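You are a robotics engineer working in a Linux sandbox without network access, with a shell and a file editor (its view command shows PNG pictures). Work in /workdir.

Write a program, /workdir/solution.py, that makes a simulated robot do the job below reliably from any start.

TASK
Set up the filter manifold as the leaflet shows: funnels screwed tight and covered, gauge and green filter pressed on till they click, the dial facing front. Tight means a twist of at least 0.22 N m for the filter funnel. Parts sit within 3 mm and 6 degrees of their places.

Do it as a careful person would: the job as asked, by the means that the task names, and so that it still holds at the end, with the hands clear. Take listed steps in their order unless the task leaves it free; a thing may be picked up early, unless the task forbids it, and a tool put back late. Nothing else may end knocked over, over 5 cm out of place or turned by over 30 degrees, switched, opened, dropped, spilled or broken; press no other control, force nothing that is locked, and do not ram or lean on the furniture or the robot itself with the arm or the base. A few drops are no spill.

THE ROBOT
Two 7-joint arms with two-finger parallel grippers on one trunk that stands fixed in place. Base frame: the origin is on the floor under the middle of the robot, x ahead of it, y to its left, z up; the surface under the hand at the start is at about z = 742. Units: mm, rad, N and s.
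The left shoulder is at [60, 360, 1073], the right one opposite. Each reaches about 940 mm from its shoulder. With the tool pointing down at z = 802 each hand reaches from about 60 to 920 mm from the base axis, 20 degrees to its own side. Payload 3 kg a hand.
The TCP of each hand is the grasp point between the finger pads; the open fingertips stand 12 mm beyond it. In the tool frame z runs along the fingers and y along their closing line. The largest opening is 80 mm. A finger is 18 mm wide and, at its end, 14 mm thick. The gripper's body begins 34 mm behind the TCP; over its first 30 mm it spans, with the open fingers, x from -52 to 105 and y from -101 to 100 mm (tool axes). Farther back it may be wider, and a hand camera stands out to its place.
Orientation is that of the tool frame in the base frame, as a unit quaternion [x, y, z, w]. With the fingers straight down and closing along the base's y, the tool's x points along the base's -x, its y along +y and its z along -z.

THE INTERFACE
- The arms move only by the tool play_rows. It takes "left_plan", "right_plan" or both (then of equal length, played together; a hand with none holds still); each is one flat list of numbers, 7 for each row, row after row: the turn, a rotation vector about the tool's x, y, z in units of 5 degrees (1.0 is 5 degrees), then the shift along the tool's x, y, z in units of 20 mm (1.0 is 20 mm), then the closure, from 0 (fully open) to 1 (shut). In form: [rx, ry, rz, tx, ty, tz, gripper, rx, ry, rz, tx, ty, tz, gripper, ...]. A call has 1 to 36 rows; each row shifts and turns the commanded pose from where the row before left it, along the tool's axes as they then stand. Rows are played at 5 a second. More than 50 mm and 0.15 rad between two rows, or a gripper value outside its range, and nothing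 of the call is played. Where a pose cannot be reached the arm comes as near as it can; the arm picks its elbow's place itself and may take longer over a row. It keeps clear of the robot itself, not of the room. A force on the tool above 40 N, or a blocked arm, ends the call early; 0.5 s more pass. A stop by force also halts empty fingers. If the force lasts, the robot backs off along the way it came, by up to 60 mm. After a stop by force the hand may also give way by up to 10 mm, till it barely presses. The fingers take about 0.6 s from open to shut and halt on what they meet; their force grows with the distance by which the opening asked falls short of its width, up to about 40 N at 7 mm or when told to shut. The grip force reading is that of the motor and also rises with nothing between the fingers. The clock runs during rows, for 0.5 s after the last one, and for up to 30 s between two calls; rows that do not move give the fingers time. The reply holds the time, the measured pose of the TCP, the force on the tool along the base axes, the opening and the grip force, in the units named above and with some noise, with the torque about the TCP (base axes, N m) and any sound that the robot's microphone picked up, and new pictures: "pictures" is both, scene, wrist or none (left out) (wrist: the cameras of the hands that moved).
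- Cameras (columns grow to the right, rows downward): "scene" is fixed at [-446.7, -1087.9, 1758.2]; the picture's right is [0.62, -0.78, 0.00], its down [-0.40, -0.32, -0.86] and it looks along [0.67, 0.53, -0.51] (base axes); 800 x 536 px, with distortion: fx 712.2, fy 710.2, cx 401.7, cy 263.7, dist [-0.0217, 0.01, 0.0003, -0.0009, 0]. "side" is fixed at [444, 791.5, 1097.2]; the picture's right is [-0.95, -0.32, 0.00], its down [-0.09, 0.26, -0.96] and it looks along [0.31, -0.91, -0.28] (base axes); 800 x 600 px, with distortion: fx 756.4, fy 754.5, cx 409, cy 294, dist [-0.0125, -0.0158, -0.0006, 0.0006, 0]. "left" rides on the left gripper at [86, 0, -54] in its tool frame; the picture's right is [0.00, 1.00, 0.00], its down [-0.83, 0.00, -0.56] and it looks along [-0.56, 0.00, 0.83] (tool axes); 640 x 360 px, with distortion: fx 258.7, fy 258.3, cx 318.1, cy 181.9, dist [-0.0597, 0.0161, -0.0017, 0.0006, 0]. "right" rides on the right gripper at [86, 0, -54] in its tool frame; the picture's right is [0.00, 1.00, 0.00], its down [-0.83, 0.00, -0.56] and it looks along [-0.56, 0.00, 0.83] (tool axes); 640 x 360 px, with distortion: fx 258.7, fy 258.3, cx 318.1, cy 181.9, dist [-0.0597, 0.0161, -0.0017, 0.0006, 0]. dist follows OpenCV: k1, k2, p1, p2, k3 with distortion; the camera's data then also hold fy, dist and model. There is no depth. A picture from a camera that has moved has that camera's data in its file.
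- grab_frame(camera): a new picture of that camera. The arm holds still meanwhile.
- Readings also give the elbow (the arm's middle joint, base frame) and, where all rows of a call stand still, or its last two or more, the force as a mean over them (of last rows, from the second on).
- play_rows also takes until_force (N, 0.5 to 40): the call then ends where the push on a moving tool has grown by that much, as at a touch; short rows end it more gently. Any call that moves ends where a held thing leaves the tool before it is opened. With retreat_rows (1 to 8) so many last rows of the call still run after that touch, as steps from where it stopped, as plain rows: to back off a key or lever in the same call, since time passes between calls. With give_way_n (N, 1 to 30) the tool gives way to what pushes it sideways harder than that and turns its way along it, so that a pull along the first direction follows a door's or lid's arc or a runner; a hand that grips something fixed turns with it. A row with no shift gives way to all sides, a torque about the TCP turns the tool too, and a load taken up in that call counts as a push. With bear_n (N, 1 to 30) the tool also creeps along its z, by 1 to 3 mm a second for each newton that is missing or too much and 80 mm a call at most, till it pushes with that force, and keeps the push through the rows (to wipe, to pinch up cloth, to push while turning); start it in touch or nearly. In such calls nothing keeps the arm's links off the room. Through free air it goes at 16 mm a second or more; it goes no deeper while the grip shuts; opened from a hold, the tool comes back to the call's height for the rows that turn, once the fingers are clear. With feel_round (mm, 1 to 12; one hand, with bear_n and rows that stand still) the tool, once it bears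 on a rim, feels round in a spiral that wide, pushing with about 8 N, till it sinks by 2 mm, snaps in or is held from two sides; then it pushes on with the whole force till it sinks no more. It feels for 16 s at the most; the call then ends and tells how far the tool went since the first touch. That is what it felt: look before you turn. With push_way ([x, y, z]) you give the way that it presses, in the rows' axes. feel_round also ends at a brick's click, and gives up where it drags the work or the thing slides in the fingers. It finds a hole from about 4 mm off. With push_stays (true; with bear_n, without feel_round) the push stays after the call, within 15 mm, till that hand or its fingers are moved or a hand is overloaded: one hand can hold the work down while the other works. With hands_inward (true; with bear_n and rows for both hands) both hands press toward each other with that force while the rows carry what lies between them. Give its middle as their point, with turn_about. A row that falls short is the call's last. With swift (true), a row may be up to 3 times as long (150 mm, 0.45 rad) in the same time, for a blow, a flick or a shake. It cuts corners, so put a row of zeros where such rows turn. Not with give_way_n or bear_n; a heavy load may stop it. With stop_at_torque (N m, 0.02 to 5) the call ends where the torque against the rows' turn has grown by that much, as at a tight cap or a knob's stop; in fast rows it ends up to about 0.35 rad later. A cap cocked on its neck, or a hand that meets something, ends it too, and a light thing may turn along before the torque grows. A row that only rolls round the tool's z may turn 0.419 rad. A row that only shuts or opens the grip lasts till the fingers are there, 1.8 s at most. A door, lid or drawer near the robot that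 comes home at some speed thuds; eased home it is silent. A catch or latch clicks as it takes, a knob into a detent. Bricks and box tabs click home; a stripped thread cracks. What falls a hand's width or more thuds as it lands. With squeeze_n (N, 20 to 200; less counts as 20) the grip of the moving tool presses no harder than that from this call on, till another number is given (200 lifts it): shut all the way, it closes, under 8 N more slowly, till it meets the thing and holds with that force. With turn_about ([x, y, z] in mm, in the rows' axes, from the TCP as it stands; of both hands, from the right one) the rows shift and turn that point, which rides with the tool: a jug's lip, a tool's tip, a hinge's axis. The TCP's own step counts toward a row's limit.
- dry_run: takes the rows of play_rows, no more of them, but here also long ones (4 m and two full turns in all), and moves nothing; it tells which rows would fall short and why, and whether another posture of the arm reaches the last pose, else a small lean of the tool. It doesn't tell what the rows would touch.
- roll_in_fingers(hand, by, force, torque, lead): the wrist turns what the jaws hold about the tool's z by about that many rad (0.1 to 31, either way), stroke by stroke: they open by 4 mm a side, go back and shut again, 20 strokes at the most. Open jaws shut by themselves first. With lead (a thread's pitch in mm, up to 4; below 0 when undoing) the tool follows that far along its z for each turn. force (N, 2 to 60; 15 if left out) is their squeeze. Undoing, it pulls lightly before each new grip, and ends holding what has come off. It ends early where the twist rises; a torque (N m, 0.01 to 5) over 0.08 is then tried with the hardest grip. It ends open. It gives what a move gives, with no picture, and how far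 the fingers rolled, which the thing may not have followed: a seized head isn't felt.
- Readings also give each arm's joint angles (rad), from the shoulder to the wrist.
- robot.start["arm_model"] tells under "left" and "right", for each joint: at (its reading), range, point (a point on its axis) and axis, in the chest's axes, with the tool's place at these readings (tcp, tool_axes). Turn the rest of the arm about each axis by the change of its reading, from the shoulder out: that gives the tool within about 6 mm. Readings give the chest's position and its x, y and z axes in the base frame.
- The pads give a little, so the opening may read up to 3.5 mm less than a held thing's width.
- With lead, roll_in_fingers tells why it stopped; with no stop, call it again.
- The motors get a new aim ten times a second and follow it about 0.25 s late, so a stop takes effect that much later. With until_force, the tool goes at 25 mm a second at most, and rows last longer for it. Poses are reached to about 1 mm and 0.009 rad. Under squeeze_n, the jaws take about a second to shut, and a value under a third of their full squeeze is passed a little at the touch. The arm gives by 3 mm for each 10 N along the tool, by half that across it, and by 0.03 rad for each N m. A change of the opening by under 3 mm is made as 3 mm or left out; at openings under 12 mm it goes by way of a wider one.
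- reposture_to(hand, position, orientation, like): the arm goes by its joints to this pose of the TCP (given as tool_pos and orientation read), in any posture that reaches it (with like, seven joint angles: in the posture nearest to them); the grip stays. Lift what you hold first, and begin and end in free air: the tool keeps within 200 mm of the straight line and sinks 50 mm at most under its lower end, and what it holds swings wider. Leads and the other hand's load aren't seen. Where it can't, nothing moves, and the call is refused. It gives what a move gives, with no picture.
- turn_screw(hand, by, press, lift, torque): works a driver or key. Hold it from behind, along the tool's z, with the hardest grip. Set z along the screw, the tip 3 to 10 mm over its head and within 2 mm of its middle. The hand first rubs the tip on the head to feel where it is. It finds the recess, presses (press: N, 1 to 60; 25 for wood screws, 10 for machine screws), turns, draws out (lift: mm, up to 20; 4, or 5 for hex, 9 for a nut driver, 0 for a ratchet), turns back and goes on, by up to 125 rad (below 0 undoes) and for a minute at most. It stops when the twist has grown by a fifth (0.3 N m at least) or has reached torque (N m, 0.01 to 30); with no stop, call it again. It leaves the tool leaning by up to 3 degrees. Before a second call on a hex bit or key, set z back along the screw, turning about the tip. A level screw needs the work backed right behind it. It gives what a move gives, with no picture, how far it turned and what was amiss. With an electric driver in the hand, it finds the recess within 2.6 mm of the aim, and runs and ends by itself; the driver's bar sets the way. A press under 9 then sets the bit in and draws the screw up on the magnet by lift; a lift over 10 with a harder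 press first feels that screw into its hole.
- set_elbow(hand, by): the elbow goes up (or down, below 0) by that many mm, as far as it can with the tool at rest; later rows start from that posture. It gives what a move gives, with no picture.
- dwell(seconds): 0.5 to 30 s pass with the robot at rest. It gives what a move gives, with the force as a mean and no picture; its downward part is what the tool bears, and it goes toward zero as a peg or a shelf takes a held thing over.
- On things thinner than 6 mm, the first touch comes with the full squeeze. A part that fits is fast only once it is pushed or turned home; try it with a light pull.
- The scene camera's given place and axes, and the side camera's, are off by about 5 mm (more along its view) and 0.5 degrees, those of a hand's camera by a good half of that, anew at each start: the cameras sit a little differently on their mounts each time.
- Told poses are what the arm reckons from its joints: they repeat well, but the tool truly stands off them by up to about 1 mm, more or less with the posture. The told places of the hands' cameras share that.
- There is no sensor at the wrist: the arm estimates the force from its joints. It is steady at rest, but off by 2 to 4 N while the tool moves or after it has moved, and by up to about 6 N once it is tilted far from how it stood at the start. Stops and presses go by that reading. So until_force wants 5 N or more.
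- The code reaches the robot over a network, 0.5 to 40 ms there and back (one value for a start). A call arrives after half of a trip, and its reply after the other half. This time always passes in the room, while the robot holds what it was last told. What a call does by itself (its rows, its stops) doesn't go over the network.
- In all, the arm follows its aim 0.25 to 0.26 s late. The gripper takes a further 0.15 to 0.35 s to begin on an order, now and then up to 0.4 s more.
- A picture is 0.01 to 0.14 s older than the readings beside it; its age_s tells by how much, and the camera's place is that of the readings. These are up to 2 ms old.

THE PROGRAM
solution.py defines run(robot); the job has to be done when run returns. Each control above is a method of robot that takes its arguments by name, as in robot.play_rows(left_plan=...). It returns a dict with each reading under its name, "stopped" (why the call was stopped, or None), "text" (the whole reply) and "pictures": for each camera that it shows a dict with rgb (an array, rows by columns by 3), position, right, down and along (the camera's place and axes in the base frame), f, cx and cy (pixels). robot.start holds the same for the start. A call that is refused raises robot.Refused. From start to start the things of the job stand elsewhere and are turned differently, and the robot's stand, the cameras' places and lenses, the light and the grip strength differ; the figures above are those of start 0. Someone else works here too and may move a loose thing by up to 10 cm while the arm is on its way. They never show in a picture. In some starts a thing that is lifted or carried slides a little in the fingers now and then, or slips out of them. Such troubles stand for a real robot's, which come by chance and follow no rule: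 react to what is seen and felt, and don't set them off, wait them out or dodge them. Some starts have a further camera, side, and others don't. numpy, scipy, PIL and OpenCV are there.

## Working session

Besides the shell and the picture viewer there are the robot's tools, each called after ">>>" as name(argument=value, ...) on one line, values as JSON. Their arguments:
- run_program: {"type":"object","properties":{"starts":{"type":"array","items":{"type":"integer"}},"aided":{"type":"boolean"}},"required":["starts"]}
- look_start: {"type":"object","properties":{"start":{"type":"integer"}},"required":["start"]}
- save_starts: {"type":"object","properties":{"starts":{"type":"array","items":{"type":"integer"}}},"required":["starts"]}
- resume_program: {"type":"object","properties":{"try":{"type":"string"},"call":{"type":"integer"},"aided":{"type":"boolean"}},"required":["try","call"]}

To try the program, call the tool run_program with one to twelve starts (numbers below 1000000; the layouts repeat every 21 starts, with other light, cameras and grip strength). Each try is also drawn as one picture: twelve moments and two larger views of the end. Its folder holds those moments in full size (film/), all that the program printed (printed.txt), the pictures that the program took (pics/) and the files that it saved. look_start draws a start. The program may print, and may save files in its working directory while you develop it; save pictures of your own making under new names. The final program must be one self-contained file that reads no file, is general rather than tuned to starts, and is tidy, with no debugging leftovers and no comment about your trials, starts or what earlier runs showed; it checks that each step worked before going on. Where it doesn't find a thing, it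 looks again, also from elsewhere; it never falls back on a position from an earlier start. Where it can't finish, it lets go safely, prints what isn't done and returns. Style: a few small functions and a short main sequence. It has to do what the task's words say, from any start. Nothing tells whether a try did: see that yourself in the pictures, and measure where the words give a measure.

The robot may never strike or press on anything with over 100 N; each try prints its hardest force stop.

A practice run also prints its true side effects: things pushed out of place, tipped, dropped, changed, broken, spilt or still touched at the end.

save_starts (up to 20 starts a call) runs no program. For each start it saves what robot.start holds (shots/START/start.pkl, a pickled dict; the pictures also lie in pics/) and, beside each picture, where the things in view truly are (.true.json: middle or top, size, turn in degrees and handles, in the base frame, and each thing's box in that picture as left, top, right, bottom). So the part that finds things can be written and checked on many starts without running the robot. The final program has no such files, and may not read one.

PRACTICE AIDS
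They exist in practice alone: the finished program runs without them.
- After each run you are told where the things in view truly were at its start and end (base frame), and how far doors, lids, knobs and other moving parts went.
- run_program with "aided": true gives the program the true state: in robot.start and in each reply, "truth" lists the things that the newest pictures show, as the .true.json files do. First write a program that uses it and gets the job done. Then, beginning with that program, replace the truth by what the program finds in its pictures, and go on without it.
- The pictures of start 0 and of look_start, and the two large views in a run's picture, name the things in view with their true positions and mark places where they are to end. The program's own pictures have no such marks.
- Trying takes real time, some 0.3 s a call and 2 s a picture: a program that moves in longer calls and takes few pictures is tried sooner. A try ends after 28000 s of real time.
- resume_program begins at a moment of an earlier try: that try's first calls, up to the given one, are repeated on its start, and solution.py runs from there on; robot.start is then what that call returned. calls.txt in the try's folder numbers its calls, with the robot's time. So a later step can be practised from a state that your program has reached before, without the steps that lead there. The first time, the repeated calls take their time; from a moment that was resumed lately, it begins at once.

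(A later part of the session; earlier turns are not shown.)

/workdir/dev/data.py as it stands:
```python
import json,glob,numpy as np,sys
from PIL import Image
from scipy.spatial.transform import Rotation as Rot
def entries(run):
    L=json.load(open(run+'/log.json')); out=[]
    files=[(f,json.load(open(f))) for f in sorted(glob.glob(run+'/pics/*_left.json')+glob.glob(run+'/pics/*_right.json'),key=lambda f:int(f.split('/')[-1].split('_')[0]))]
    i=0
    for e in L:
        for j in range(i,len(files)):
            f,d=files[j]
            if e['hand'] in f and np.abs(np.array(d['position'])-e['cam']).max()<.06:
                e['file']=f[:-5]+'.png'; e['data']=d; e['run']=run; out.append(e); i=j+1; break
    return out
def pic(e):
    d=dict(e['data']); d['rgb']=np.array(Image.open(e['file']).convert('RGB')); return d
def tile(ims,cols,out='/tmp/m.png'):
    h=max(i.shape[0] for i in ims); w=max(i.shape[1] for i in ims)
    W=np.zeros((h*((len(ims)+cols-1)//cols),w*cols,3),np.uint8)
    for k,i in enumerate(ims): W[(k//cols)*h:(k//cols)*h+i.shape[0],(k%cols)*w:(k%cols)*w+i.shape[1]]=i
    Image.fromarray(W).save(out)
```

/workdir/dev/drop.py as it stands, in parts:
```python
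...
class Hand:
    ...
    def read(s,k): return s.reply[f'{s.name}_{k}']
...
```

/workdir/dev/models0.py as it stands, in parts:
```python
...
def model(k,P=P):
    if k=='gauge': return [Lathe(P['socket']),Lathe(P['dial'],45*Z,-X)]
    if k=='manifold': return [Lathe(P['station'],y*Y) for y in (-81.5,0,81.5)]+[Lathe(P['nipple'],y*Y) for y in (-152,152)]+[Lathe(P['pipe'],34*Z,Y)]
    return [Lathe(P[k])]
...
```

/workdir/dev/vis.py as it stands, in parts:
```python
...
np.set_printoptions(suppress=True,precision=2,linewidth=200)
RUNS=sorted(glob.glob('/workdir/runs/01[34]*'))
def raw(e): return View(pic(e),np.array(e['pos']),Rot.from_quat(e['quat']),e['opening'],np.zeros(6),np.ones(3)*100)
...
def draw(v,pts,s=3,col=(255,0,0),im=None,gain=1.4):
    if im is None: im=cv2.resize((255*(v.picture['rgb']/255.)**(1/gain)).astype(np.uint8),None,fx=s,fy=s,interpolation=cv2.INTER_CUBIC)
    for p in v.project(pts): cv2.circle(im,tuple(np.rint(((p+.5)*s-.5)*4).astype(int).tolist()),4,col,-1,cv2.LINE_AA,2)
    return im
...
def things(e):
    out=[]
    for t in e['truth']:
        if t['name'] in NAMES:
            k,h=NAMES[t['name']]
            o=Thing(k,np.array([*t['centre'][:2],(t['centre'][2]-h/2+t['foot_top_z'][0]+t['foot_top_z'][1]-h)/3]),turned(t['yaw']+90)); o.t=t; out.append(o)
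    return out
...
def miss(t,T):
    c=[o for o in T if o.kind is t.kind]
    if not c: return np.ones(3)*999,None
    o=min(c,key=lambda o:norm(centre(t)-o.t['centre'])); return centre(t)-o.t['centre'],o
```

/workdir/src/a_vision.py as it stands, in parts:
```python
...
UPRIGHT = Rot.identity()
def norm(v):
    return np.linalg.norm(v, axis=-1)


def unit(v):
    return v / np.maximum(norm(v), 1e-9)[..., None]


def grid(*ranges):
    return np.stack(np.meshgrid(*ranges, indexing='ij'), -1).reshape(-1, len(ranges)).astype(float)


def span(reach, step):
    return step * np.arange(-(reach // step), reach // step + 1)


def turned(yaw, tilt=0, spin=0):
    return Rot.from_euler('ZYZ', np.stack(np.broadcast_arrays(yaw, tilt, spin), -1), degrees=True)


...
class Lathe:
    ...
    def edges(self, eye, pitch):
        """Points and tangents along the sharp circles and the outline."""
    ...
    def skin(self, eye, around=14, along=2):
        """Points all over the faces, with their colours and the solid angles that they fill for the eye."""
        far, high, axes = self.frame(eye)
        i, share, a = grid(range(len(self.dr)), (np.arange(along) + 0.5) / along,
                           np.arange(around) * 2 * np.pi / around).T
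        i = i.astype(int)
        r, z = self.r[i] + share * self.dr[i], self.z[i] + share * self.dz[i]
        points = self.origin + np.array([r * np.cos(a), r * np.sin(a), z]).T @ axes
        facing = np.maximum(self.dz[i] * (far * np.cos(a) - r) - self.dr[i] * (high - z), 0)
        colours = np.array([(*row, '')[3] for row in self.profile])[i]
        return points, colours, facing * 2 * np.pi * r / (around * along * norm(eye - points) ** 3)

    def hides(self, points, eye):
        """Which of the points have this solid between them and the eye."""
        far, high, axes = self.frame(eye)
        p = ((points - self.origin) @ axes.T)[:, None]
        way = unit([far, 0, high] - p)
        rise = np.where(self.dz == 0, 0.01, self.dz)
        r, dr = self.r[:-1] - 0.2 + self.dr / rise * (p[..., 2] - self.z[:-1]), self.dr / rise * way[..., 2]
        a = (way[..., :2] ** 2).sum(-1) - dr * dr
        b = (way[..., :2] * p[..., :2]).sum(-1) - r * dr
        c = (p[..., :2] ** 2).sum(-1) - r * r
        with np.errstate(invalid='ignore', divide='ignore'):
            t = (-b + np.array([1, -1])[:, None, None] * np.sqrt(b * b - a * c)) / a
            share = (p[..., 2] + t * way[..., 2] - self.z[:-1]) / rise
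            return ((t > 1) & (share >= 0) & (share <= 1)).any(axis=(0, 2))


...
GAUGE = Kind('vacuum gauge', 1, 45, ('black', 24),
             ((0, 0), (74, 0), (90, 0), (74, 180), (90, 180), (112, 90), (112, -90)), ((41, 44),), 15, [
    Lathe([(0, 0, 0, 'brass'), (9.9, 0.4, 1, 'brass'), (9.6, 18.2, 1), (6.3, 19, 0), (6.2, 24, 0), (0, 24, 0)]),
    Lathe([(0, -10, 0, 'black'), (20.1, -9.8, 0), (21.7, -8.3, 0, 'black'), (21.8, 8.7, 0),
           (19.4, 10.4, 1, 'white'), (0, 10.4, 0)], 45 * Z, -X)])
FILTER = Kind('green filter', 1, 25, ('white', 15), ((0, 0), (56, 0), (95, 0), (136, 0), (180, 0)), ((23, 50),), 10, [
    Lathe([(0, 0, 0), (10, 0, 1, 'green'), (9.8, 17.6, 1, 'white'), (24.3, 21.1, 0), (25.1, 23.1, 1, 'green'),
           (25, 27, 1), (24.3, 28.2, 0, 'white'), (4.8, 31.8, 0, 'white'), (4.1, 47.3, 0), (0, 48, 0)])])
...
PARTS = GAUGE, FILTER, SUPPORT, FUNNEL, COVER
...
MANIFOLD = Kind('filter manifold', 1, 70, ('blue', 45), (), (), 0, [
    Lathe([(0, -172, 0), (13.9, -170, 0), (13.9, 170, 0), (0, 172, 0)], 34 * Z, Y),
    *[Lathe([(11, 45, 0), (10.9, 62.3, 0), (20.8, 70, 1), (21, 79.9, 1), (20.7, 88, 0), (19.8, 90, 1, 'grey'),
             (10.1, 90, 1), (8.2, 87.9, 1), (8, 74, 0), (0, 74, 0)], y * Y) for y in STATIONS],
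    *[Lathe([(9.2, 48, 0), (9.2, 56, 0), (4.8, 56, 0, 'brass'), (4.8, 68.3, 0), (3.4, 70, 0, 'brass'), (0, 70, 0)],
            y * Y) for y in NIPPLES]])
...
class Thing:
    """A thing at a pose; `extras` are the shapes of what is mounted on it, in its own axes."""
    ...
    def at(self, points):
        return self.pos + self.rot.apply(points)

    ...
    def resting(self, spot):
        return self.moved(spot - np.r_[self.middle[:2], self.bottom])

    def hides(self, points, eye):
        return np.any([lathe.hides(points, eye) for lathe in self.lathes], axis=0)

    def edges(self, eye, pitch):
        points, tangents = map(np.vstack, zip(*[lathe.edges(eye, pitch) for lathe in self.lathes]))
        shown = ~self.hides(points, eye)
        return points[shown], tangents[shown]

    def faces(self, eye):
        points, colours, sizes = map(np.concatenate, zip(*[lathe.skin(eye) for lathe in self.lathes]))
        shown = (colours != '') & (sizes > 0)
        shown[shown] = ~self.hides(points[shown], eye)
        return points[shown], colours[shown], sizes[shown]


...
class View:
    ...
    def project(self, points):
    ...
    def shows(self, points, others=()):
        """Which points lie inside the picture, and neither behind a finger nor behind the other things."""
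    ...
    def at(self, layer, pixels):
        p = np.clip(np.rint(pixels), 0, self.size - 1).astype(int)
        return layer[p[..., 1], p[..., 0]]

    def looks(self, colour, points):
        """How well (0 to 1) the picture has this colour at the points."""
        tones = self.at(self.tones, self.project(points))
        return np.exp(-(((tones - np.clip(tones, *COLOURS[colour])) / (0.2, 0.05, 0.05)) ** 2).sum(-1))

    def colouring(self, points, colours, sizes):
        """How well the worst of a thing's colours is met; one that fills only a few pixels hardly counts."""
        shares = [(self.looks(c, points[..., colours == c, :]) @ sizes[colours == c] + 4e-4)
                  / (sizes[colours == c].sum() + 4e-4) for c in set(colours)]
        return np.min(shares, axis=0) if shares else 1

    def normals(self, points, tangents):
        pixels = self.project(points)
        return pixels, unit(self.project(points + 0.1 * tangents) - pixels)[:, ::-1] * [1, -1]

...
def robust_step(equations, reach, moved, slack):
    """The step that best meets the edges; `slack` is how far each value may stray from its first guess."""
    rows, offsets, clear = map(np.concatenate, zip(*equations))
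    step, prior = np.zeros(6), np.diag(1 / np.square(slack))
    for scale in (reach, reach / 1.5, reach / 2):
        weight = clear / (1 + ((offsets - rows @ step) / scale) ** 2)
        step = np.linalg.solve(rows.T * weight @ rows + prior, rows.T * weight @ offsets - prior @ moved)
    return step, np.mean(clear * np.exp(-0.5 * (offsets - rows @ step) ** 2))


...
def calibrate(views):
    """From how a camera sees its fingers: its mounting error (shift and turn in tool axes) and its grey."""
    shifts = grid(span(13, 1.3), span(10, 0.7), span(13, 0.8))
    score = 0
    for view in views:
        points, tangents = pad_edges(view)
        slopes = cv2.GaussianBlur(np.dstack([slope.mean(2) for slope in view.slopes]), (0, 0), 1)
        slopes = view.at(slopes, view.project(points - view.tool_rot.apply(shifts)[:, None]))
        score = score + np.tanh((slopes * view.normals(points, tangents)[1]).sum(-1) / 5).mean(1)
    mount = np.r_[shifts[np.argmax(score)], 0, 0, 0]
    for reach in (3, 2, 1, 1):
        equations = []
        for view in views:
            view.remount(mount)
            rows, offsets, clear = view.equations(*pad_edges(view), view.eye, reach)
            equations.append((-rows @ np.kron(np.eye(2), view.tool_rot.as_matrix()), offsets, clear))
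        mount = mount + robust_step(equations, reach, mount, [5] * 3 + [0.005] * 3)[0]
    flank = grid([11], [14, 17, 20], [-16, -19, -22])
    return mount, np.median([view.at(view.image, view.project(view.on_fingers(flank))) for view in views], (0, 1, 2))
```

>>> run_program(starts=[0,3,6,9,12,24], aided=true)

```text
start 0: the program ran to its end; ended at 15 s after 10 calls; force stops 0; side effects: none; picture: runs/015_start0/film.png
truly, at the start (base frame, mm): membrane support middle [655.0, 263.0, 760.0], turned -91.0 degrees; funnel cover middle [622.0, -488.0, 760.0], turned -95.0 degrees; membrane support middle [755.0, 261.0, 760.0], turned -91.0 degrees; funnel cover middle [722.0, -496.0, 760.0], turned -95.0 degrees; membrane support middle [855.0, 259.0, 760.0], turned -91.0 degrees; funnel cover middle [821.0, -505.0, 760.0], turned -95.0 degrees; filter funnel middle [631.0, -378.0, 786.0], turned -95.0 degrees; filter funnel middle [731.0, -387.0, 786.0], turned -95.0 degrees; filter funnel middle [831.0, -395.0, 786.0], turned -95.0 degrees; vacuum gauge middle [688.0, 158.0, 779.0], turned -91.0 degrees; pump guard filter middle [818.0, 155.0, 770.0], turned -91.0 degrees; membrane tray middle [754.0, 206.0, 752.0], turned -91.0 degrees; white plug middle [668.0, 391.0, 749.0], turned -3.0 degrees; green plug middle [633.0, 393.0, 749.0], turned -3.0 degrees; red plug middle [701.0, 389.0, 749.0], turned -3.0 degrees; yellow plug middle [731.0, 387.0, 749.0], turned -3.0 degrees
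truly, at the end (base frame, mm): membrane support middle [655.0, 263.0, 760.0], turned -91.0 degrees; funnel cover middle [622.0, -488.0, 760.0], turned -95.0 degrees; membrane support middle [755.0, 261.0, 760.0], turned -91.0 degrees; funnel cover middle [722.0, -496.0, 760.0], turned -95.0 degrees; membrane support middle [855.0, 259.0, 760.0], turned -91.0 degrees; funnel cover middle [821.0, -505.0, 760.0], turned -95.0 degrees; filter funnel middle [631.0, -378.0, 786.0], turned -95.0 degrees; filter funnel middle [731.0, -387.0, 786.0], turned -95.0 degrees; filter funnel middle [831.0, -395.0, 786.0], turned -95.0 degrees; vacuum gauge middle [688.0, 158.0, 779.0], turned -91.0 degrees; pump guard filter middle [818.0, 155.0, 770.0], turned -91.0 degrees; funnel tray middle [726.0, -442.0, 749.0], turned -95.0 degrees; teal t-shirt middle [706.0, -738.0, 792.0], its own corners (two of the hem, then the upper outer ends) [[865.0, -701.0, 789.0], [861.0, -793.0, 791.0], [755.0, -841.0, 791.0], [766.0, -640.0, 791.0]], the middle of its top edge [889.0, -748.0, 783.0], 28% lying open; folded teal t-shirt middle [720.0, -735.0, 771.0], turned -92.0 degrees; folded teal t-shirt middle [726.0, -740.0, 752.0], turned -94.0 degrees; green plug middle [633.0, 393.0, 749.0], turned -3.0 degrees
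['stopped', 'text', 'taken', 'truth', 'pictures'] ['right']

start 3: the program ran to its end; ended at 16 s after 10 calls; force stops 0; side effects: none; picture: runs/015_start3/film.png
truly, at the start (base frame, mm): membrane support middle [631.0, 238.0, 758.0], turned -95.0 degrees; funnel cover middle [627.0, -510.0, 758.0], turned -94.0 degrees; membrane support middle [730.0, 228.0, 758.0], turned -95.0 degrees; funnel cover middle [726.0, -517.0, 758.0], turned -94.0 degrees; membrane support middle [830.0, 219.0, 758.0], turned -95.0 degrees; funnel cover middle [826.0, -524.0, 758.0], turned -94.0 degrees; filter funnel middle [635.0, -400.0, 784.0], turned -94.0 degrees; filter funnel middle [734.0, -407.0, 784.0], turned -94.0 degrees; filter funnel middle [834.0, -415.0, 784.0], turned -94.0 degrees; vacuum gauge middle [656.0, 130.0, 777.0], turned -95.0 degrees; pump guard filter middle [785.0, 118.0, 768.0], turned -95.0 degrees; green plug middle [637.0, 372.0, 747.0], turned -3.0 degrees; white plug middle [673.0, 369.0, 747.0], turned -3.0 degrees; red plug middle [705.0, 367.0, 747.0], turned -3.0 degrees; yellow plug middle [736.0, 366.0, 747.0], turned -3.0 degrees; blue plug middle [771.0, 363.0, 747.0], turned -3.0 degrees
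truly, at the end (base frame, mm): membrane support middle [631.0, 238.0, 758.0], turned -95.0 degrees; funnel cover middle [627.0, -510.0, 758.0], turned -94.0 degrees; membrane support middle [730.0, 228.0, 758.0], turned -95.0 degrees; funnel cover middle [726.0, -517.0, 758.0], turned -94.0 degrees; membrane support middle [830.0, 219.0, 758.0], turned -95.0 degrees; funnel cover middle [826.0, -524.0, 758.0], turned -94.0 degrees; filter funnel middle [635.0, -400.0, 784.0], turned -94.0 degrees; filter funnel middle [734.0, -407.0, 784.0], turned -94.0 degrees; filter funnel middle [834.0, -415.0, 784.0], turned -94.0 degrees; vacuum gauge middle [656.0, 130.0, 777.0], turned -95.0 degrees; pump guard filter middle [785.0, 118.0, 768.0], turned -95.0 degrees; funnel tray middle [730.0, -462.0, 747.0], turned -94.0 degrees; teal t-shirt middle [702.0, -759.0, 790.0], its own corners (two of the hem, then the upper outer ends) [[862.0, -724.0, 787.0], [857.0, -815.0, 789.0], [751.0, -862.0, 789.0], [764.0, -662.0, 789.0]], the middle of its top edge [886.0, -770.0, 781.0], 28% lying open; folded teal t-shirt middle [717.0, -756.0, 769.0], turned -92.0 degrees; folded teal t-shirt middle [723.0, -762.0, 750.0], turned -95.0 degrees; green plug middle [637.0, 372.0, 747.0], turned -3.0 degrees
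['stopped', 'text', 'taken', 'truth', 'pictures'] ['right']

start 6: the program ran to its end; ended at 16 s after 10 calls; force stops 0; side effects: none; picture: runs/015_start6/film.png
truly, at the start (base frame, mm): membrane support middle [612.0, 303.0, 749.0], turned -86.0 degrees; funnel cover middle [652.0, -439.0, 750.0], turned -87.0 degrees; membrane support middle [711.0, 310.0, 749.0], turned -86.0 degrees; funnel cover middle [752.0, -434.0, 750.0], turned -87.0 degrees; membrane support middle [811.0, 318.0, 749.0], turned -86.0 degrees; funnel cover middle [852.0, -430.0, 750.0], turned -87.0 degrees; filter funnel middle [647.0, -329.0, 775.0], turned -87.0 degrees; filter funnel middle [747.0, -324.0, 775.0], turned -87.0 degrees; filter funnel middle [847.0, -320.0, 775.0], turned -87.0 degrees; vacuum gauge middle [655.0, 201.0, 769.0], turned -86.0 degrees; pump guard filter middle [784.0, 211.0, 759.0], turned -86.0 degrees; green plug middle [577.0, 439.0, 739.0], turned 2.0 degrees; white plug middle [612.0, 440.0, 739.0], turned 2.0 degrees; membrane tray middle [716.0, 255.0, 742.0], turned -86.0 degrees; funnel tray middle [749.0, -379.0, 738.0], turned -87.0 degrees; red plug middle [645.0, 441.0, 739.0], turned 2.0 degrees
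truly, at the end (base frame, mm): membrane support middle [612.0, 303.0, 749.0], turned -86.0 degrees; funnel cover middle [652.0, -439.0, 750.0], turned -87.0 degrees; membrane support middle [711.0, 310.0, 749.0], turned -86.0 degrees; funnel cover middle [752.0, -434.0, 750.0], turned -87.0 degrees; membrane support middle [811.0, 318.0, 749.0], turned -86.0 degrees; funnel cover middle [852.0, -430.0, 750.0], turned -87.0 degrees; filter funnel middle [647.0, -329.0, 775.0], turned -87.0 degrees; filter funnel middle [747.0, -324.0, 775.0], turned -87.0 degrees; filter funnel middle [847.0, -320.0, 775.0], turned -87.0 degrees; vacuum gauge middle [655.0, 201.0, 769.0], turned -86.0 degrees; pump guard filter middle [784.0, 211.0, 759.0], turned -86.0 degrees; teal t-shirt middle [751.0, -680.0, 781.0], its own corners (two of the hem, then the upper outer ends) [[907.0, -630.0, 779.0], [910.0, -721.0, 780.0], [810.0, -778.0, 780.0], [803.0, -578.0, 780.0]], the middle of its top edge [935.0, -674.0, 772.0], 28% lying open; folded teal t-shirt middle [765.0, -676.0, 761.0], turned -87.0 degrees; folded teal t-shirt middle [772.0, -681.0, 741.0], turned -89.0 degrees; funnel tray middle [749.0, -379.0, 738.0], turned -87.0 degrees; green plug middle [577.0, 439.0, 739.0], turned 2.0 degrees
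['stopped', 'text', 'taken', 'truth', 'pictures'] ['right']

start 9: the program ran to its end; ended at 16 s after 10 calls; force stops 0; side effects: none; picture: runs/015_start9/film.png
truly, at the start (base frame, mm): membrane support middle [662.0, 272.0, 758.0], turned -92.0 degrees; funnel cover middle [645.0, -480.0, 759.0], turned -91.0 degrees; membrane support middle [762.0, 269.0, 758.0], turned -92.0 degrees; funnel cover middle [745.0, -482.0, 759.0], turned -91.0 degrees; membrane support middle [862.0, 265.0, 758.0], turned -92.0 degrees; funnel cover middle [845.0, -484.0, 759.0], turned -91.0 degrees; filter funnel middle [648.0, -370.0, 784.0], turned -91.0 degrees; filter funnel middle [748.0, -372.0, 784.0], turned -91.0 degrees; filter funnel middle [848.0, -374.0, 784.0], turned -91.0 degrees; vacuum gauge middle [693.0, 166.0, 778.0], turned -92.0 degrees; pump guard filter middle [823.0, 162.0, 768.0], turned -92.0 degrees; filter manifold middle [813.0, -114.0, 785.0], turned -91.0 degrees; green plug middle [608.0, 401.0, 748.0], turned -1.0 degrees; white plug middle [643.0, 400.0, 748.0], turned -1.0 degrees; red plug middle [676.0, 399.0, 748.0], turned -1.0 degrees; yellow plug middle [707.0, 399.0, 748.0], turned -1.0 degrees
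truly, at the end (base frame, mm): membrane support middle [662.0, 272.0, 758.0], turned -92.0 degrees; funnel cover middle [645.0, -480.0, 759.0], turned -91.0 degrees; membrane support middle [762.0, 269.0, 758.0], turned -92.0 degrees; funnel cover middle [745.0, -482.0, 759.0], turned -91.0 degrees; membrane support middle [862.0, 265.0, 758.0], turned -92.0 degrees; funnel cover middle [845.0, -484.0, 759.0], turned -91.0 degrees; filter funnel middle [648.0, -370.0, 784.0], turned -91.0 degrees; filter funnel middle [748.0, -372.0, 784.0], turned -91.0 degrees; filter funnel middle [848.0, -374.0, 784.0], turned -91.0 degrees; vacuum gauge middle [693.0, 166.0, 778.0], turned -92.0 degrees; pump guard filter middle [823.0, 162.0, 768.0], turned -92.0 degrees; teal t-shirt middle [718.0, -727.0, 790.0], its own corners (two of the hem, then the upper outer ends) [[877.0, -685.0, 788.0], [875.0, -777.0, 789.0], [771.0, -828.0, 789.0], [775.0, -627.0, 789.0]], the middle of its top edge [901.0, -730.0, 781.0], 28% lying open; funnel tray middle [747.0, -427.0, 747.0], turned -91.0 degrees; folded teal t-shirt middle [732.0, -723.0, 770.0], turned -90.0 degrees; folded teal t-shirt middle [738.0, -729.0, 750.0], turned -93.0 degrees; green plug middle [608.0, 401.0, 748.0], turned -1.0 degrees
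['stopped', 'text', 'taken', 'truth', 'pictures'] ['right']

start 12: the program ran to its end; ended at 18 s after 10 calls; force stops 0; side effects: none; picture: runs/015_start12/film.png
truly, at the start (base frame, mm): membrane support middle [634.0, 321.0, 761.0], turned -92.0 degrees; funnel cover middle [659.0, -435.0, 762.0], turned -88.0 degrees; membrane support middle [734.0, 318.0, 761.0], turned -92.0 degrees; funnel cover middle [759.0, -432.0, 762.0], turned -88.0 degrees; membrane support middle [834.0, 314.0, 761.0], turned -92.0 degrees; funnel cover middle [859.0, -429.0, 762.0], turned -88.0 degrees; filter funnel middle [656.0, -325.0, 787.0], turned -88.0 degrees; filter funnel middle [756.0, -322.0, 787.0], turned -88.0 degrees; filter funnel middle [856.0, -319.0, 787.0], turned -88.0 degrees; vacuum gauge middle [665.0, 215.0, 781.0], turned -92.0 degrees; pump guard filter middle [795.0, 211.0, 771.0], turned -92.0 degrees; green plug middle [578.0, 443.0, 751.0], turned 2.0 degrees; white plug middle [614.0, 444.0, 751.0], turned 2.0 degrees; membrane tray middle [732.0, 263.0, 754.0], turned -92.0 degrees; filter manifold middle [809.0, -61.0, 788.0], turned -88.0 degrees; red plug middle [647.0, 445.0, 751.0], turned 2.0 degrees
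truly, at the end (base frame, mm): membrane support middle [634.0, 321.0, 761.0], turned -92.0 degrees; funnel cover middle [659.0, -435.0, 762.0], turned -88.0 degrees; membrane support middle [734.0, 318.0, 761.0], turned -92.0 degrees; funnel cover middle [759.0, -432.0, 762.0], turned -88.0 degrees; membrane support middle [834.0, 314.0, 761.0], turned -92.0 degrees; funnel cover middle [859.0, -429.0, 762.0], turned -88.0 degrees; filter funnel middle [656.0, -325.0, 787.0], turned -88.0 degrees; filter funnel middle [756.0, -322.0, 787.0], turned -88.0 degrees; filter funnel middle [856.0, -319.0, 787.0], turned -88.0 degrees; vacuum gauge middle [665.0, 215.0, 781.0], turned -92.0 degrees; pump guard filter middle [795.0, 211.0, 771.0], turned -92.0 degrees; teal t-shirt middle [744.0, -677.0, 793.0], its own corners (two of the hem, then the upper outer ends) [[900.0, -628.0, 791.0], [903.0, -720.0, 792.0], [802.0, -776.0, 792.0], [796.0, -575.0, 792.0]], the middle of its top edge [927.0, -672.0, 784.0], 28% lying open; folded teal t-shirt middle [758.0, -673.0, 773.0], turned -87.0 degrees; folded teal t-shirt middle [764.0, -678.0, 753.0], turned -90.0 degrees; funnel tray middle [757.0, -377.0, 750.0], turned -88.0 degrees; green plug middle [578.0, 443.0, 751.0], turned 2.0 degrees
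['stopped', 'text', 'taken', 'truth', 'pictures'] ['right']

start 24: the program ran to its end; ended at 16 s after 10 calls; force stops 0; side effects: none; picture: runs/015_start24/film.png
truly, at the start (base frame, mm): membrane support middle [631.0, 237.0, 767.0], turned -95.0 degrees; funnel cover middle [626.0, -510.0, 768.0], turned -94.0 degrees; membrane support middle [730.0, 228.0, 767.0], turned -95.0 degrees; funnel cover middle [726.0, -517.0, 768.0], turned -94.0 degrees; membrane support middle [830.0, 219.0, 767.0], turned -95.0 degrees; funnel cover middle [826.0, -525.0, 768.0], turned -94.0 degrees; filter funnel middle [634.0, -400.0, 793.0], turned -94.0 degrees; filter funnel middle [734.0, -407.0, 793.0], turned -94.0 degrees; filter funnel middle [834.0, -415.0, 793.0], turned -94.0 degrees; vacuum gauge middle [656.0, 130.0, 787.0], turned -95.0 degrees; pump guard filter middle [785.0, 118.0, 777.0], turned -95.0 degrees; teal t-shirt middle [702.0, -759.0, 799.0], its own corners (two of the hem, then the upper outer ends) [[862.0, -724.0, 797.0], [857.0, -816.0, 798.0], [751.0, -863.0, 798.0], [763.0, -662.0, 798.0]], the middle of its top edge [885.0, -771.0, 790.0], 28% lying open; green plug middle [637.0, 371.0, 757.0], turned -4.0 degrees; white plug middle [673.0, 369.0, 757.0], turned -4.0 degrees; folded teal t-shirt middle [716.0, -757.0, 779.0], turned -92.0 degrees
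truly, at the end (base frame, mm): membrane support middle [631.0, 237.0, 767.0], turned -95.0 degrees; funnel cover middle [626.0, -510.0, 768.0], turned -94.0 degrees; membrane support middle [730.0, 228.0, 767.0], turned -95.0 degrees; funnel cover middle [726.0, -517.0, 768.0], turned -94.0 degrees; membrane support middle [830.0, 219.0, 767.0], turned -95.0 degrees; funnel cover middle [826.0, -525.0, 768.0], turned -94.0 degrees; filter funnel middle [634.0, -400.0, 793.0], turned -94.0 degrees; filter funnel middle [734.0, -407.0, 793.0], turned -94.0 degrees; filter funnel middle [834.0, -415.0, 793.0], turned -94.0 degrees; vacuum gauge middle [656.0, 130.0, 787.0], turned -95.0 degrees; pump guard filter middle [785.0, 118.0, 777.0], turned -95.0 degrees; funnel tray middle [730.0, -462.0, 756.0], turned -94.0 degrees; teal t-shirt middle [702.0, -759.0, 799.0], its own corners (two of the hem, then the upper outer ends) [[862.0, -724.0, 797.0], [857.0, -816.0, 798.0], [751.0, -863.0, 798.0], [763.0, -662.0, 798.0]], the middle of its top edge [885.0, -771.0, 790.0], 28% lying open; folded teal t-shirt middle [716.0, -757.0, 779.0], turned -92.0 degrees; green plug middle [637.0, 371.0, 757.0], turned -4.0 degrees; folded teal t-shirt middle [722.0, -762.0, 759.0], turned -95.0 degrees
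['stopped', 'text', 'taken', 'truth', 'pictures'] ['right']
```

```bash
cd /workdir && python3 - <<'E'
s=open('src/a_vision.py').read()
old=s[s.index("    def colouring(self"):s.index("    def normals(self")]
s=s.replace(old,'''    def covers(self, points):
        """Which points lie in the picture and near enough to be made out."""
        return self.shows(points) & (norm(points - self.eye) < 450)

''')
open('src/a_vision.py','w').write(s)
E
cat > src/b_models.py <<'E'


# ---------------------------------------------------------------- finding things

# How far (mm, rad) a fit may stray from its first guess.
LEVEL = np.diag([10, 10, 5, 0.004, 0.004, 0.3]) ** 2
FREE = np.diag([10, 10, 5, 0.2, 0.2, 0.3]) ** 2


def colouring(thing, views, others, shifts=np.zeros((1, 3))):
    """How well the worst of a thing's colours is met, at each shift; one that fills few pixels counts little."""
    met, whole = {'': np.ones(len(shifts))}, {'': 1}
    for view in views:
        points, colours, sizes = thing.faces(view.eye)
        sizes = sizes * view.shows(points, others)
        for c in set(colours):
            met[c] = met.get(c, 4e-4) + view.looks(c, points[colours == c] + shifts[:, None]) @ sizes[colours == c]
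            whole[c] = whole.get(c, 4e-4) + sizes[colours == c].sum()
    return np.min([met[c] / whole[c] for c in met], axis=0)


def fit(thing, views, others=(), slack=FREE, reaches=(4, 2.5, 1.5, 1)):
    """The thing moved till its edges meet the pictures', and scored (0 to 1) by edges and colours."""
    moved, first = np.zeros(6), thing
    for reach in reaches:
        equations = []
        for view in views:
            points, tangents = thing.edges(view.eye, 2.5)
            shown = view.shows(points, others)
            equations.append(view.equations(points[shown], tangents[shown], thing.middle, reach))
        step, met = robust_step(equations, reach, moved, slack)
        moved += step
        thing = first.moved(moved[:3], Rot.from_rotvec(moved[3:]))
    return replace(thing, score=met.sum() / max(len(met), 35) * colouring(thing, views, others)[0])


def slide(thing, views, shifts, others=None):
    """The thing at that one of the shifts which suits the pictures best, roughly scored."""
    scores = 0
    for view in views:
        points, tangents = thing.edges(view.eye, 5)
        weights = (view.normals(points, tangents)[1] @ [1, -1j]) ** 2
        if others is not None:
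            weights *= view.shows(points, others)
        grooves = view.at(view.grooves, view.project(points + shifts[:, None]))
        scores = scores + (grooves @ weights).real / (1 + abs(weights).sum())
    best = np.argsort(scores)[-12:]
    scores = scores[best] * colouring(thing, views, others or (), shifts[best])
    return replace(thing.moved(shifts[best[np.argmax(scores)]]), score=scores.max())


def attitudes(kind, fallen):
    if kind is MANIFOLD:
        return [turned(yaw) for yaw in span(21, 3)]
    return [turned(yaw, tilt, spin) for tilt, spin in kind.rests[:None if fallen else 1]
            for yaw in (range(0, 360, 20) if tilt % 180 or kind is GAUGE else [0])]


def clash(a, b):
    """Whether two things would take up the same room."""
    if b.kind is MANIFOLD:
        return norm(b.cloud - a.middle).min() < 10
    return norm(a.middle - b.middle) < 26


def guesses(model, view, level, fallen):
    """Rough poses, on this level, at which the picture may show such a thing."""
    kind, step = model.kind, max(1.5, (view.eye[2] - level) / 130)
    side = span(130 * step, step)
    spots = (view.eye * [1, 1, 0] + grid(side, side, [level])).reshape(len(side), -1, 3)
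    middles = spots + Z * (25 if fallen else kind.middle)
    colour, within = kind.cue
    near = cv2.dilate(np.uint8(view.looks(colour, middles) > 0.5), np.ones((2 * int(within / step) + 3,) * 2))
    spots = spots[(near > 0) & view.covers(middles)]
    tiles = np.rint(spots[:, :2] / (28 * step)) @ [1, 1000]
    tiles = [spots[tiles == tile] for tile in np.unique(tiles)]
    return [slide(replace(model, rot=rot).resting(tile.mean(0)), [view], tile - tile.mean(0))
            for rot in attitudes(kind, fallen) for tile in tiles]


def search(model, view, views, level, others=(), fallen=False):
    """Such things as one picture suggests, each fitted to all pictures that cover it; best first."""
    tried, found = [], []
    for guess in sorted(guesses(model, view, level, fallen), key=lambda thing: -thing.score)[:300]:
        if len(tried) == (20 if fallen else 6):
            break
        if sum(norm(guess.middle - t.middle) < 20 for t in tried) > 4 * fallen or any(clash(guess, o) for o in others):
            continue
        tried.append(guess)
        seen_in = sorted([v for v in views if v is view or v.covers(guess.middle)],
                         key=lambda v: norm(v.eye - guess.middle))[:3]
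        depths = np.outer(span(21, 1.5), unit(view.eye - guess.middle))
        guess = slide(guess, seen_in, depths, others) if len(seen_in) > 1 else guess
        found.append(fit(guess, seen_in, others, FREE if fallen else LEVEL))
    return sorted(found, key=lambda thing: -thing.score)
E
python3 - <<'E'
s=open('/workdir/src/a_vision.py').read()
s=s.replace("np.zeros(6), np.diag(1 / np.square(slack))","np.zeros(6), np.linalg.inv(slack)")
s=s.replace("return step, np.mean(clear * np.exp(-0.5 * (offsets - rows @ step) ** 2))","return step, clear * np.exp(-0.5 * (offsets - rows @ step) ** 2)")
s=s.replace("mount, [5] * 3 + [0.005] * 3)[0]","mount, np.diag([5] * 3 + [0.005] * 3) ** 2)[0]")
s=s.replace('''"""The step that best meets the edges; `slack` is how far each value may stray from its first guess."""''','''"""The step that best meets the edges within the slack, and how well each edge is then met."""''')
open('/workdir/src/a_vision.py','w').write(s)
E
sed -i 's#runs/01\[34\]\*#runs/01[345]*#' dev/vis.py; rm /tmp/mounts2.pkl
cat > dev/t_survey.py <<'E'
exec(open('/workdir/dev/vis.py').read())
def work(r):
    E=[e for e in entries(r) if e['tag']=='survey']; V=[view(e) for e in E]; T=sum([things(e) for e in E],[]); out=[]
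    for vi in (0,4,3):
        t0=time.time(); f=search(Thing(MANIFOLD,np.zeros(3),UPRIGHT),V[vi],V,742); m=f[0]
        bad=[t.score for t in f if norm(miss(t,T)[0])>5]
        out.append(f"{r[-8:]} man{vi} {m.score:.2f} {miss(m,T)[0]} F {max(bad+[0]):.2f} {time.time()-t0:.1f}s ")
    for k in PARTS:
        t0=time.time(); f=sum([search(Thing(k,np.zeros(3),UPRIGHT),v,V,m.pos[2]+3,[m]) for v in V],[]); f.sort(key=lambda t:-t.score)
        good=[t for t in f if norm(miss(t,T)[0])<25]; bad=[t for t in f if t not in good]; G={}
        for t in good: G.setdefault(tuple(miss(t,T)[1].t['centre']),t)
        free=[t for t in bad if not any(clash(t,o) for o in T)]
        out.append(f"\n   {k.name[-6:]} "+' '.join(f"{t.score:.2f}/{norm(miss(t,T)[0]):.1f}" for t in G.values())+f" F {max([t.score for t in bad]+[0]):.2f} {free and (round(free[0].score,2),(free[0].pos-m.pos).round())} {time.time()-t0:.1f}s")
    return ''.join(out)
with Pool(2) as p:
    for o in p.imap(work,[r for r in RUNS if '015' in r]): print(o)
E
python3 dev/t_survey.py | sed 's/np.float64//;s/array//'
```

```text
5_start0 man0 0.03 [-138.46  408.6   -12.81] F 0.03 4.9s 5_start0 man4 0.03 [ -5.48 -82.16   0.58] F 0.03 7.3s 5_start0 man3 0.52 [-0.54 -0.59 -0.03] F 0.04 6.2s 
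    gauge 0.62/0.9 F 0.08 ((0.08), ([-228., -247.,   10.])) 23.3s
   filter 0.27/2.6 F 0.08 ((0.06), ([-120., -636.,   -2.])) 2.3s
   upport 0.85/1.1 0.83/0.6 0.81/1.8 F 0.34 ((0.1), ([-119., -629.,    4.])) 1.7s
   funnel 0.57/0.9 0.54/0.5 0.50/1.0 F 0.16 ((0.16), ([29., 37., 14.])) 2.6s
    cover 0.88/0.6 0.84/0.3 0.76/0.7 F 0.18 ((0.18), ([-24., 603.,   4.])) 2.7s
_start12 man0 0.27 [-2.21 81.98 -1.07] F 0.27 5.7s _start12 man4 0.08 [  19.52 -208.65  -15.56] F 0.08 6.7s _start12 man3 0.18 [  3.92 -81.1   -0.11] F 0.18 6.1s 
    gauge 0.53/1.6 F 0.21 ((0.21), ([  54., -129.,  -15.])) 24.5s
   filter 0.39/1.0 F 0.22 ((0.22), ([ 51., 163.,   2.])) 2.5s
   upport 0.90/0.7 0.84/1.1 0.84/0.6 F 0.34 ((0.32), ([  15., -289.,   28.])) 1.8s
   funnel 0.66/1.5 0.54/1.5 0.38/2.7 F 0.14 ((0.14), ([ 30., 123.,   7.])) 2.7s
    cover 0.87/1.9 0.85/1.7 0.82/2.5 F 0.21 ((0.21), ([ 56., 164.,   9.])) 2.7s
_start24 man0 0.06 [  23.46 -109.54  -29.79] F 0.06 4.6s _start24 man4 0.06 [  2.63  -1.37 -24.59] F 0.06 6.8s _start24 man3 0.34 [ 1.67  0.46 -3.49] F 0.03 7.6s 
    gauge 0.52/1.2 F 0.05 ((0.05), ([-251.,  243.,  -29.])) 27.5s
   filter 0.39/0.8 F 0.09 ((0.09), ([60., 63., -6.])) 2.7s
   upport 0.92/1.4 0.89/1.2 0.84/1.4 F 0.36 ((0.18), ([ -80., -372.,  -23.])) 2.1s
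   funnel 0.60/0.3 0.52/0.5 0.45/2.7 F 0.14 ((0.14), ([ 21., -40.,   9.])) 3.3s
    cover 0.82/2.6 0.78/1.5 0.77/0.9 F 0.18 ((0.18), ([ -44., -324.,  -12.])) 3.4s
5_start3 man0 0.07 [  7.8  -12.05 -12.56] F 0.07 4.6s 5_start3 man4 0.11 [  9.64  -1.54 -13.69] F 0.11 6.8s 5_start3 man3 0.45 [-0.68  0.22 -0.54] F 0.03 7.1s 
    gauge 0.45/1.4 F 0.25 ((0.25), ([ 41., 683.,   3.])) 28.4s
   filter 0.27/1.3 F 0.12 ((0.12), ([38., 69., 13.])) 2.7s
   upport 0.86/2.3 0.86/2.5 0.85/1.7 F 0.34 ((0.24), ([-271.,  715.,    3.])) 2.1s
   funnel 0.48/1.2 0.47/1.7 0.36/13.2 F 0.12 ((0.12), ([ 46., 133.,  -8.])) 3.1s
    cover 0.82/1.2 0.81/1.7 0.74/1.4 F 0.17 ((0.17), ([ -40., -326.,  -14.])) 3.4s
5_start6 man0 0.48 [0.86 0.05 0.04] F 0.05 6.7s 5_start6 man4 0.48 [0.86 0.05 0.04] F 0.05 7.7s 5_start6 man3 0.49 [ 0.85  0.06 -0.03] F 0.04 7.2s 
    gauge 0.50/1.5 F 0.11 ((0.11), ([-213., -220.,  -24.])) 27.5s
   filter 0.33/1.8 F 0.09 ((0.07), ([  40., -153.,  -17.])) 3.0s
   upport 0.90/1.7 0.84/2.5 0.84/2.9 F 0.35 ((0.3), ([102., 243.,   1.])) 2.3s
   funnel 0.63/0.7 0.59/0.9 0.49/0.6 F 0.10 ((0.1), ([34., 36.,  5.])) 3.4s
    cover 0.91/0.7 0.86/0.7 0.82/0.3 F 0.22 ((0.22), ([  35., -121.,    4.])) 3.8s
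5_start9 man0 0.05 [  12.28 -128.66  -11.72] F 0.05 6.5s 5_start9 man4 0.04 [-28.16  -6.71 -18.76] F 0.04 7.5s 5_start9 man3 0.53 [ 1.03  0.32 -0.13] F 0.04 7.4s 
    gauge 0.63/1.1 F 0.11 ((0.11), ([-199.,  276.,    4.])) 27.1s
   filter 0.22/4.6 F 0.46 ((0.46), ([57., -1.,  2.])) 3.0s
   upport 0.88/2.0 0.88/0.9 0.85/0.5 F 0.40 ((0.4), ([61., -6.,  3.])) 2.3s
   funnel 0.57/2.1 0.57/1.8 0.42/2.7 F 0.08 ((0.08), ([39., 66., -6.])) 3.4s
    cover 0.84/1.3 0.78/1.7 0.76/1.6 F 0.44 ((0.44), ([73.,  1.,  1.])) 3.5s
```

```bash
cd /workdir && python3 - <<'E'
s=open('/workdir/src/a_vision.py').read()
old=s[s.index("        facing = np.maximum("):s.index("    def hides(self, points, eye):\n        \"\"\"")]
s=s.replace(old,'''        distance = norm(eye - points)
        breadth = np.maximum(self.dz[i] * (far * np.cos(a) - r) - self.dr[i] * (high - z), 0) / distance ** 2
        colours = np.array([(*row, '')[3] for row in self.profile])[i]
        return points, colours, breadth * np.minimum(breadth / 0.025, 1) ** 2 * 2 * np.pi * r / (around * along * distance)

''').replace('''with their colours and the solid angles that they fill for the eye."""''','''with their colours and sizes for the eye; thin bands count less."""''')
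s=s.replace("return step, clear * np.exp(-0.5 * (offsets - rows @ step) ** 2)","return step, clear @ np.exp(-0.5 * (offsets - rows @ step) ** 2)").replace("and how well each edge is then met","and how many of them it meets")
open('/workdir/src/a_vision.py','w').write(s)
s=open('/workdir/src/b_models.py').read()
s=s.replace("        equations = []\n","        equations, due = [], 0\n").replace("thing.middle, reach))\n","thing.middle, reach))\n            due += max(shown.sum(), min(0.65 * len(shown), 130))\n").replace("met.sum() / max(len(met), 35)","met / due")
s=s.replace("span(21, 3)","span(16, 1.5)").replace("(20 if fallen else 6)","(20 if fallen else 8)")
open('/workdir/src/b_models.py','w').write(s)
E
cat > /tmp/a.py <<'E'
exec(open('/workdir/dev/vis.py').read())
ims=[]
for r in ('/workdir/runs/015_start12','/workdir/runs/015_start24','/workdir/runs/015_start9'):
    E=[e for e in entries(r) if e['tag']=='survey']; V=[view(e) for e in E]; T=sum([things(e) for e in E],[])
    m=[t for t in T if t.kind is MANIFOLD][0]; f=[t for t in T if t.kind is FILTER][0]
    for vi in (0,3):
        g=sorted(guesses(m,V[vi],742,False),key=lambda t:-t.score)
        print([(round(float(t.score),2),(t.pos-m.pos).round().tolist()) for t in g[:6]], 'true',round(slide(m,[V[vi]],np.zeros((1,3))).score,2),colouring(m,[V[vi]],()))
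        ims.append(draw(V[vi],g[0].edges(V[vi].eye,5)[0],s=1.5)[::-1,::-1])
    vs=V[:3]; t=fit(f,vs,[m],LEVEL); print('filter',t.score,colouring(t,vs,[m]))
tile(ims[:4],2)
E
python3 /tmp/a.py
```

```text
[(0.17, [15.0, 80.0, -21.0]), (0.16, [15.0, 80.0, -21.0]), (0.15, [15.0, 78.0, -21.0]), (0.15, [15.0, 80.0, -21.0]), (0.15, [15.0, 80.0, -21.0]), (0.15, [22.0, 75.0, -21.0])] true 0.44 [0.98]
[(0.2, [22.0, -80.0, -21.0]), (0.18, [22.0, -85.0, -21.0]), (0.18, [20.0, -78.0, -21.0]), (0.16, [-193.0, -263.0, -21.0]), (0.16, [-193.0, -268.0, -21.0]), (0.15, [-193.0, -268.0, -21.0])] true 0.42 [0.96]
filter 0.6319180105414691 [0.9]
[(0.19, [21.0, -107.0, -27.0]), (0.18, [21.0, -107.0, -27.0]), (0.17, [19.0, -107.0, -27.0]), (0.16, [19.0, -104.0, -27.0]), (0.16, [21.0, -104.0, -27.0]), (0.15, [19.0, -107.0, -27.0])] true 0.33 [0.92]
[(0.21, [24.0, -2.0, -27.0]), (0.2, [26.0, -0.0, -27.0]), (0.19, [24.0, -2.0, -27.0]), (0.19, [26.0, -0.0, -27.0]), (0.18, [30.0, 5.0, -27.0]), (0.17, [30.0, 5.0, -27.0])] true 0.37 [0.95]
filter 0.6322569200757838 [0.9]
[(0.14, [-114.0, 417.0, -18.0]), (0.14, [-116.0, 414.0, -18.0]), (0.13, [-81.0, 426.0, -18.0]), (0.13, [-79.0, 426.0, -18.0]), (0.13, [17.0, -138.0, -18.0]), (0.12, [-154.0, 424.0, -18.0])] true 0.39 [0.93]
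[(0.25, [16.0, 2.0, -18.0]), (0.24, [16.0, 2.0, -18.0]), (0.24, [16.0, 2.0, -18.0]), (0.22, [16.0, -1.0, -18.0]), (0.21, [16.0, -1.0, -18.0]), (0.21, [16.0, -1.0, -18.0])] true 0.46 [1.]
filter 0.3849191262229266 [0.55]
```

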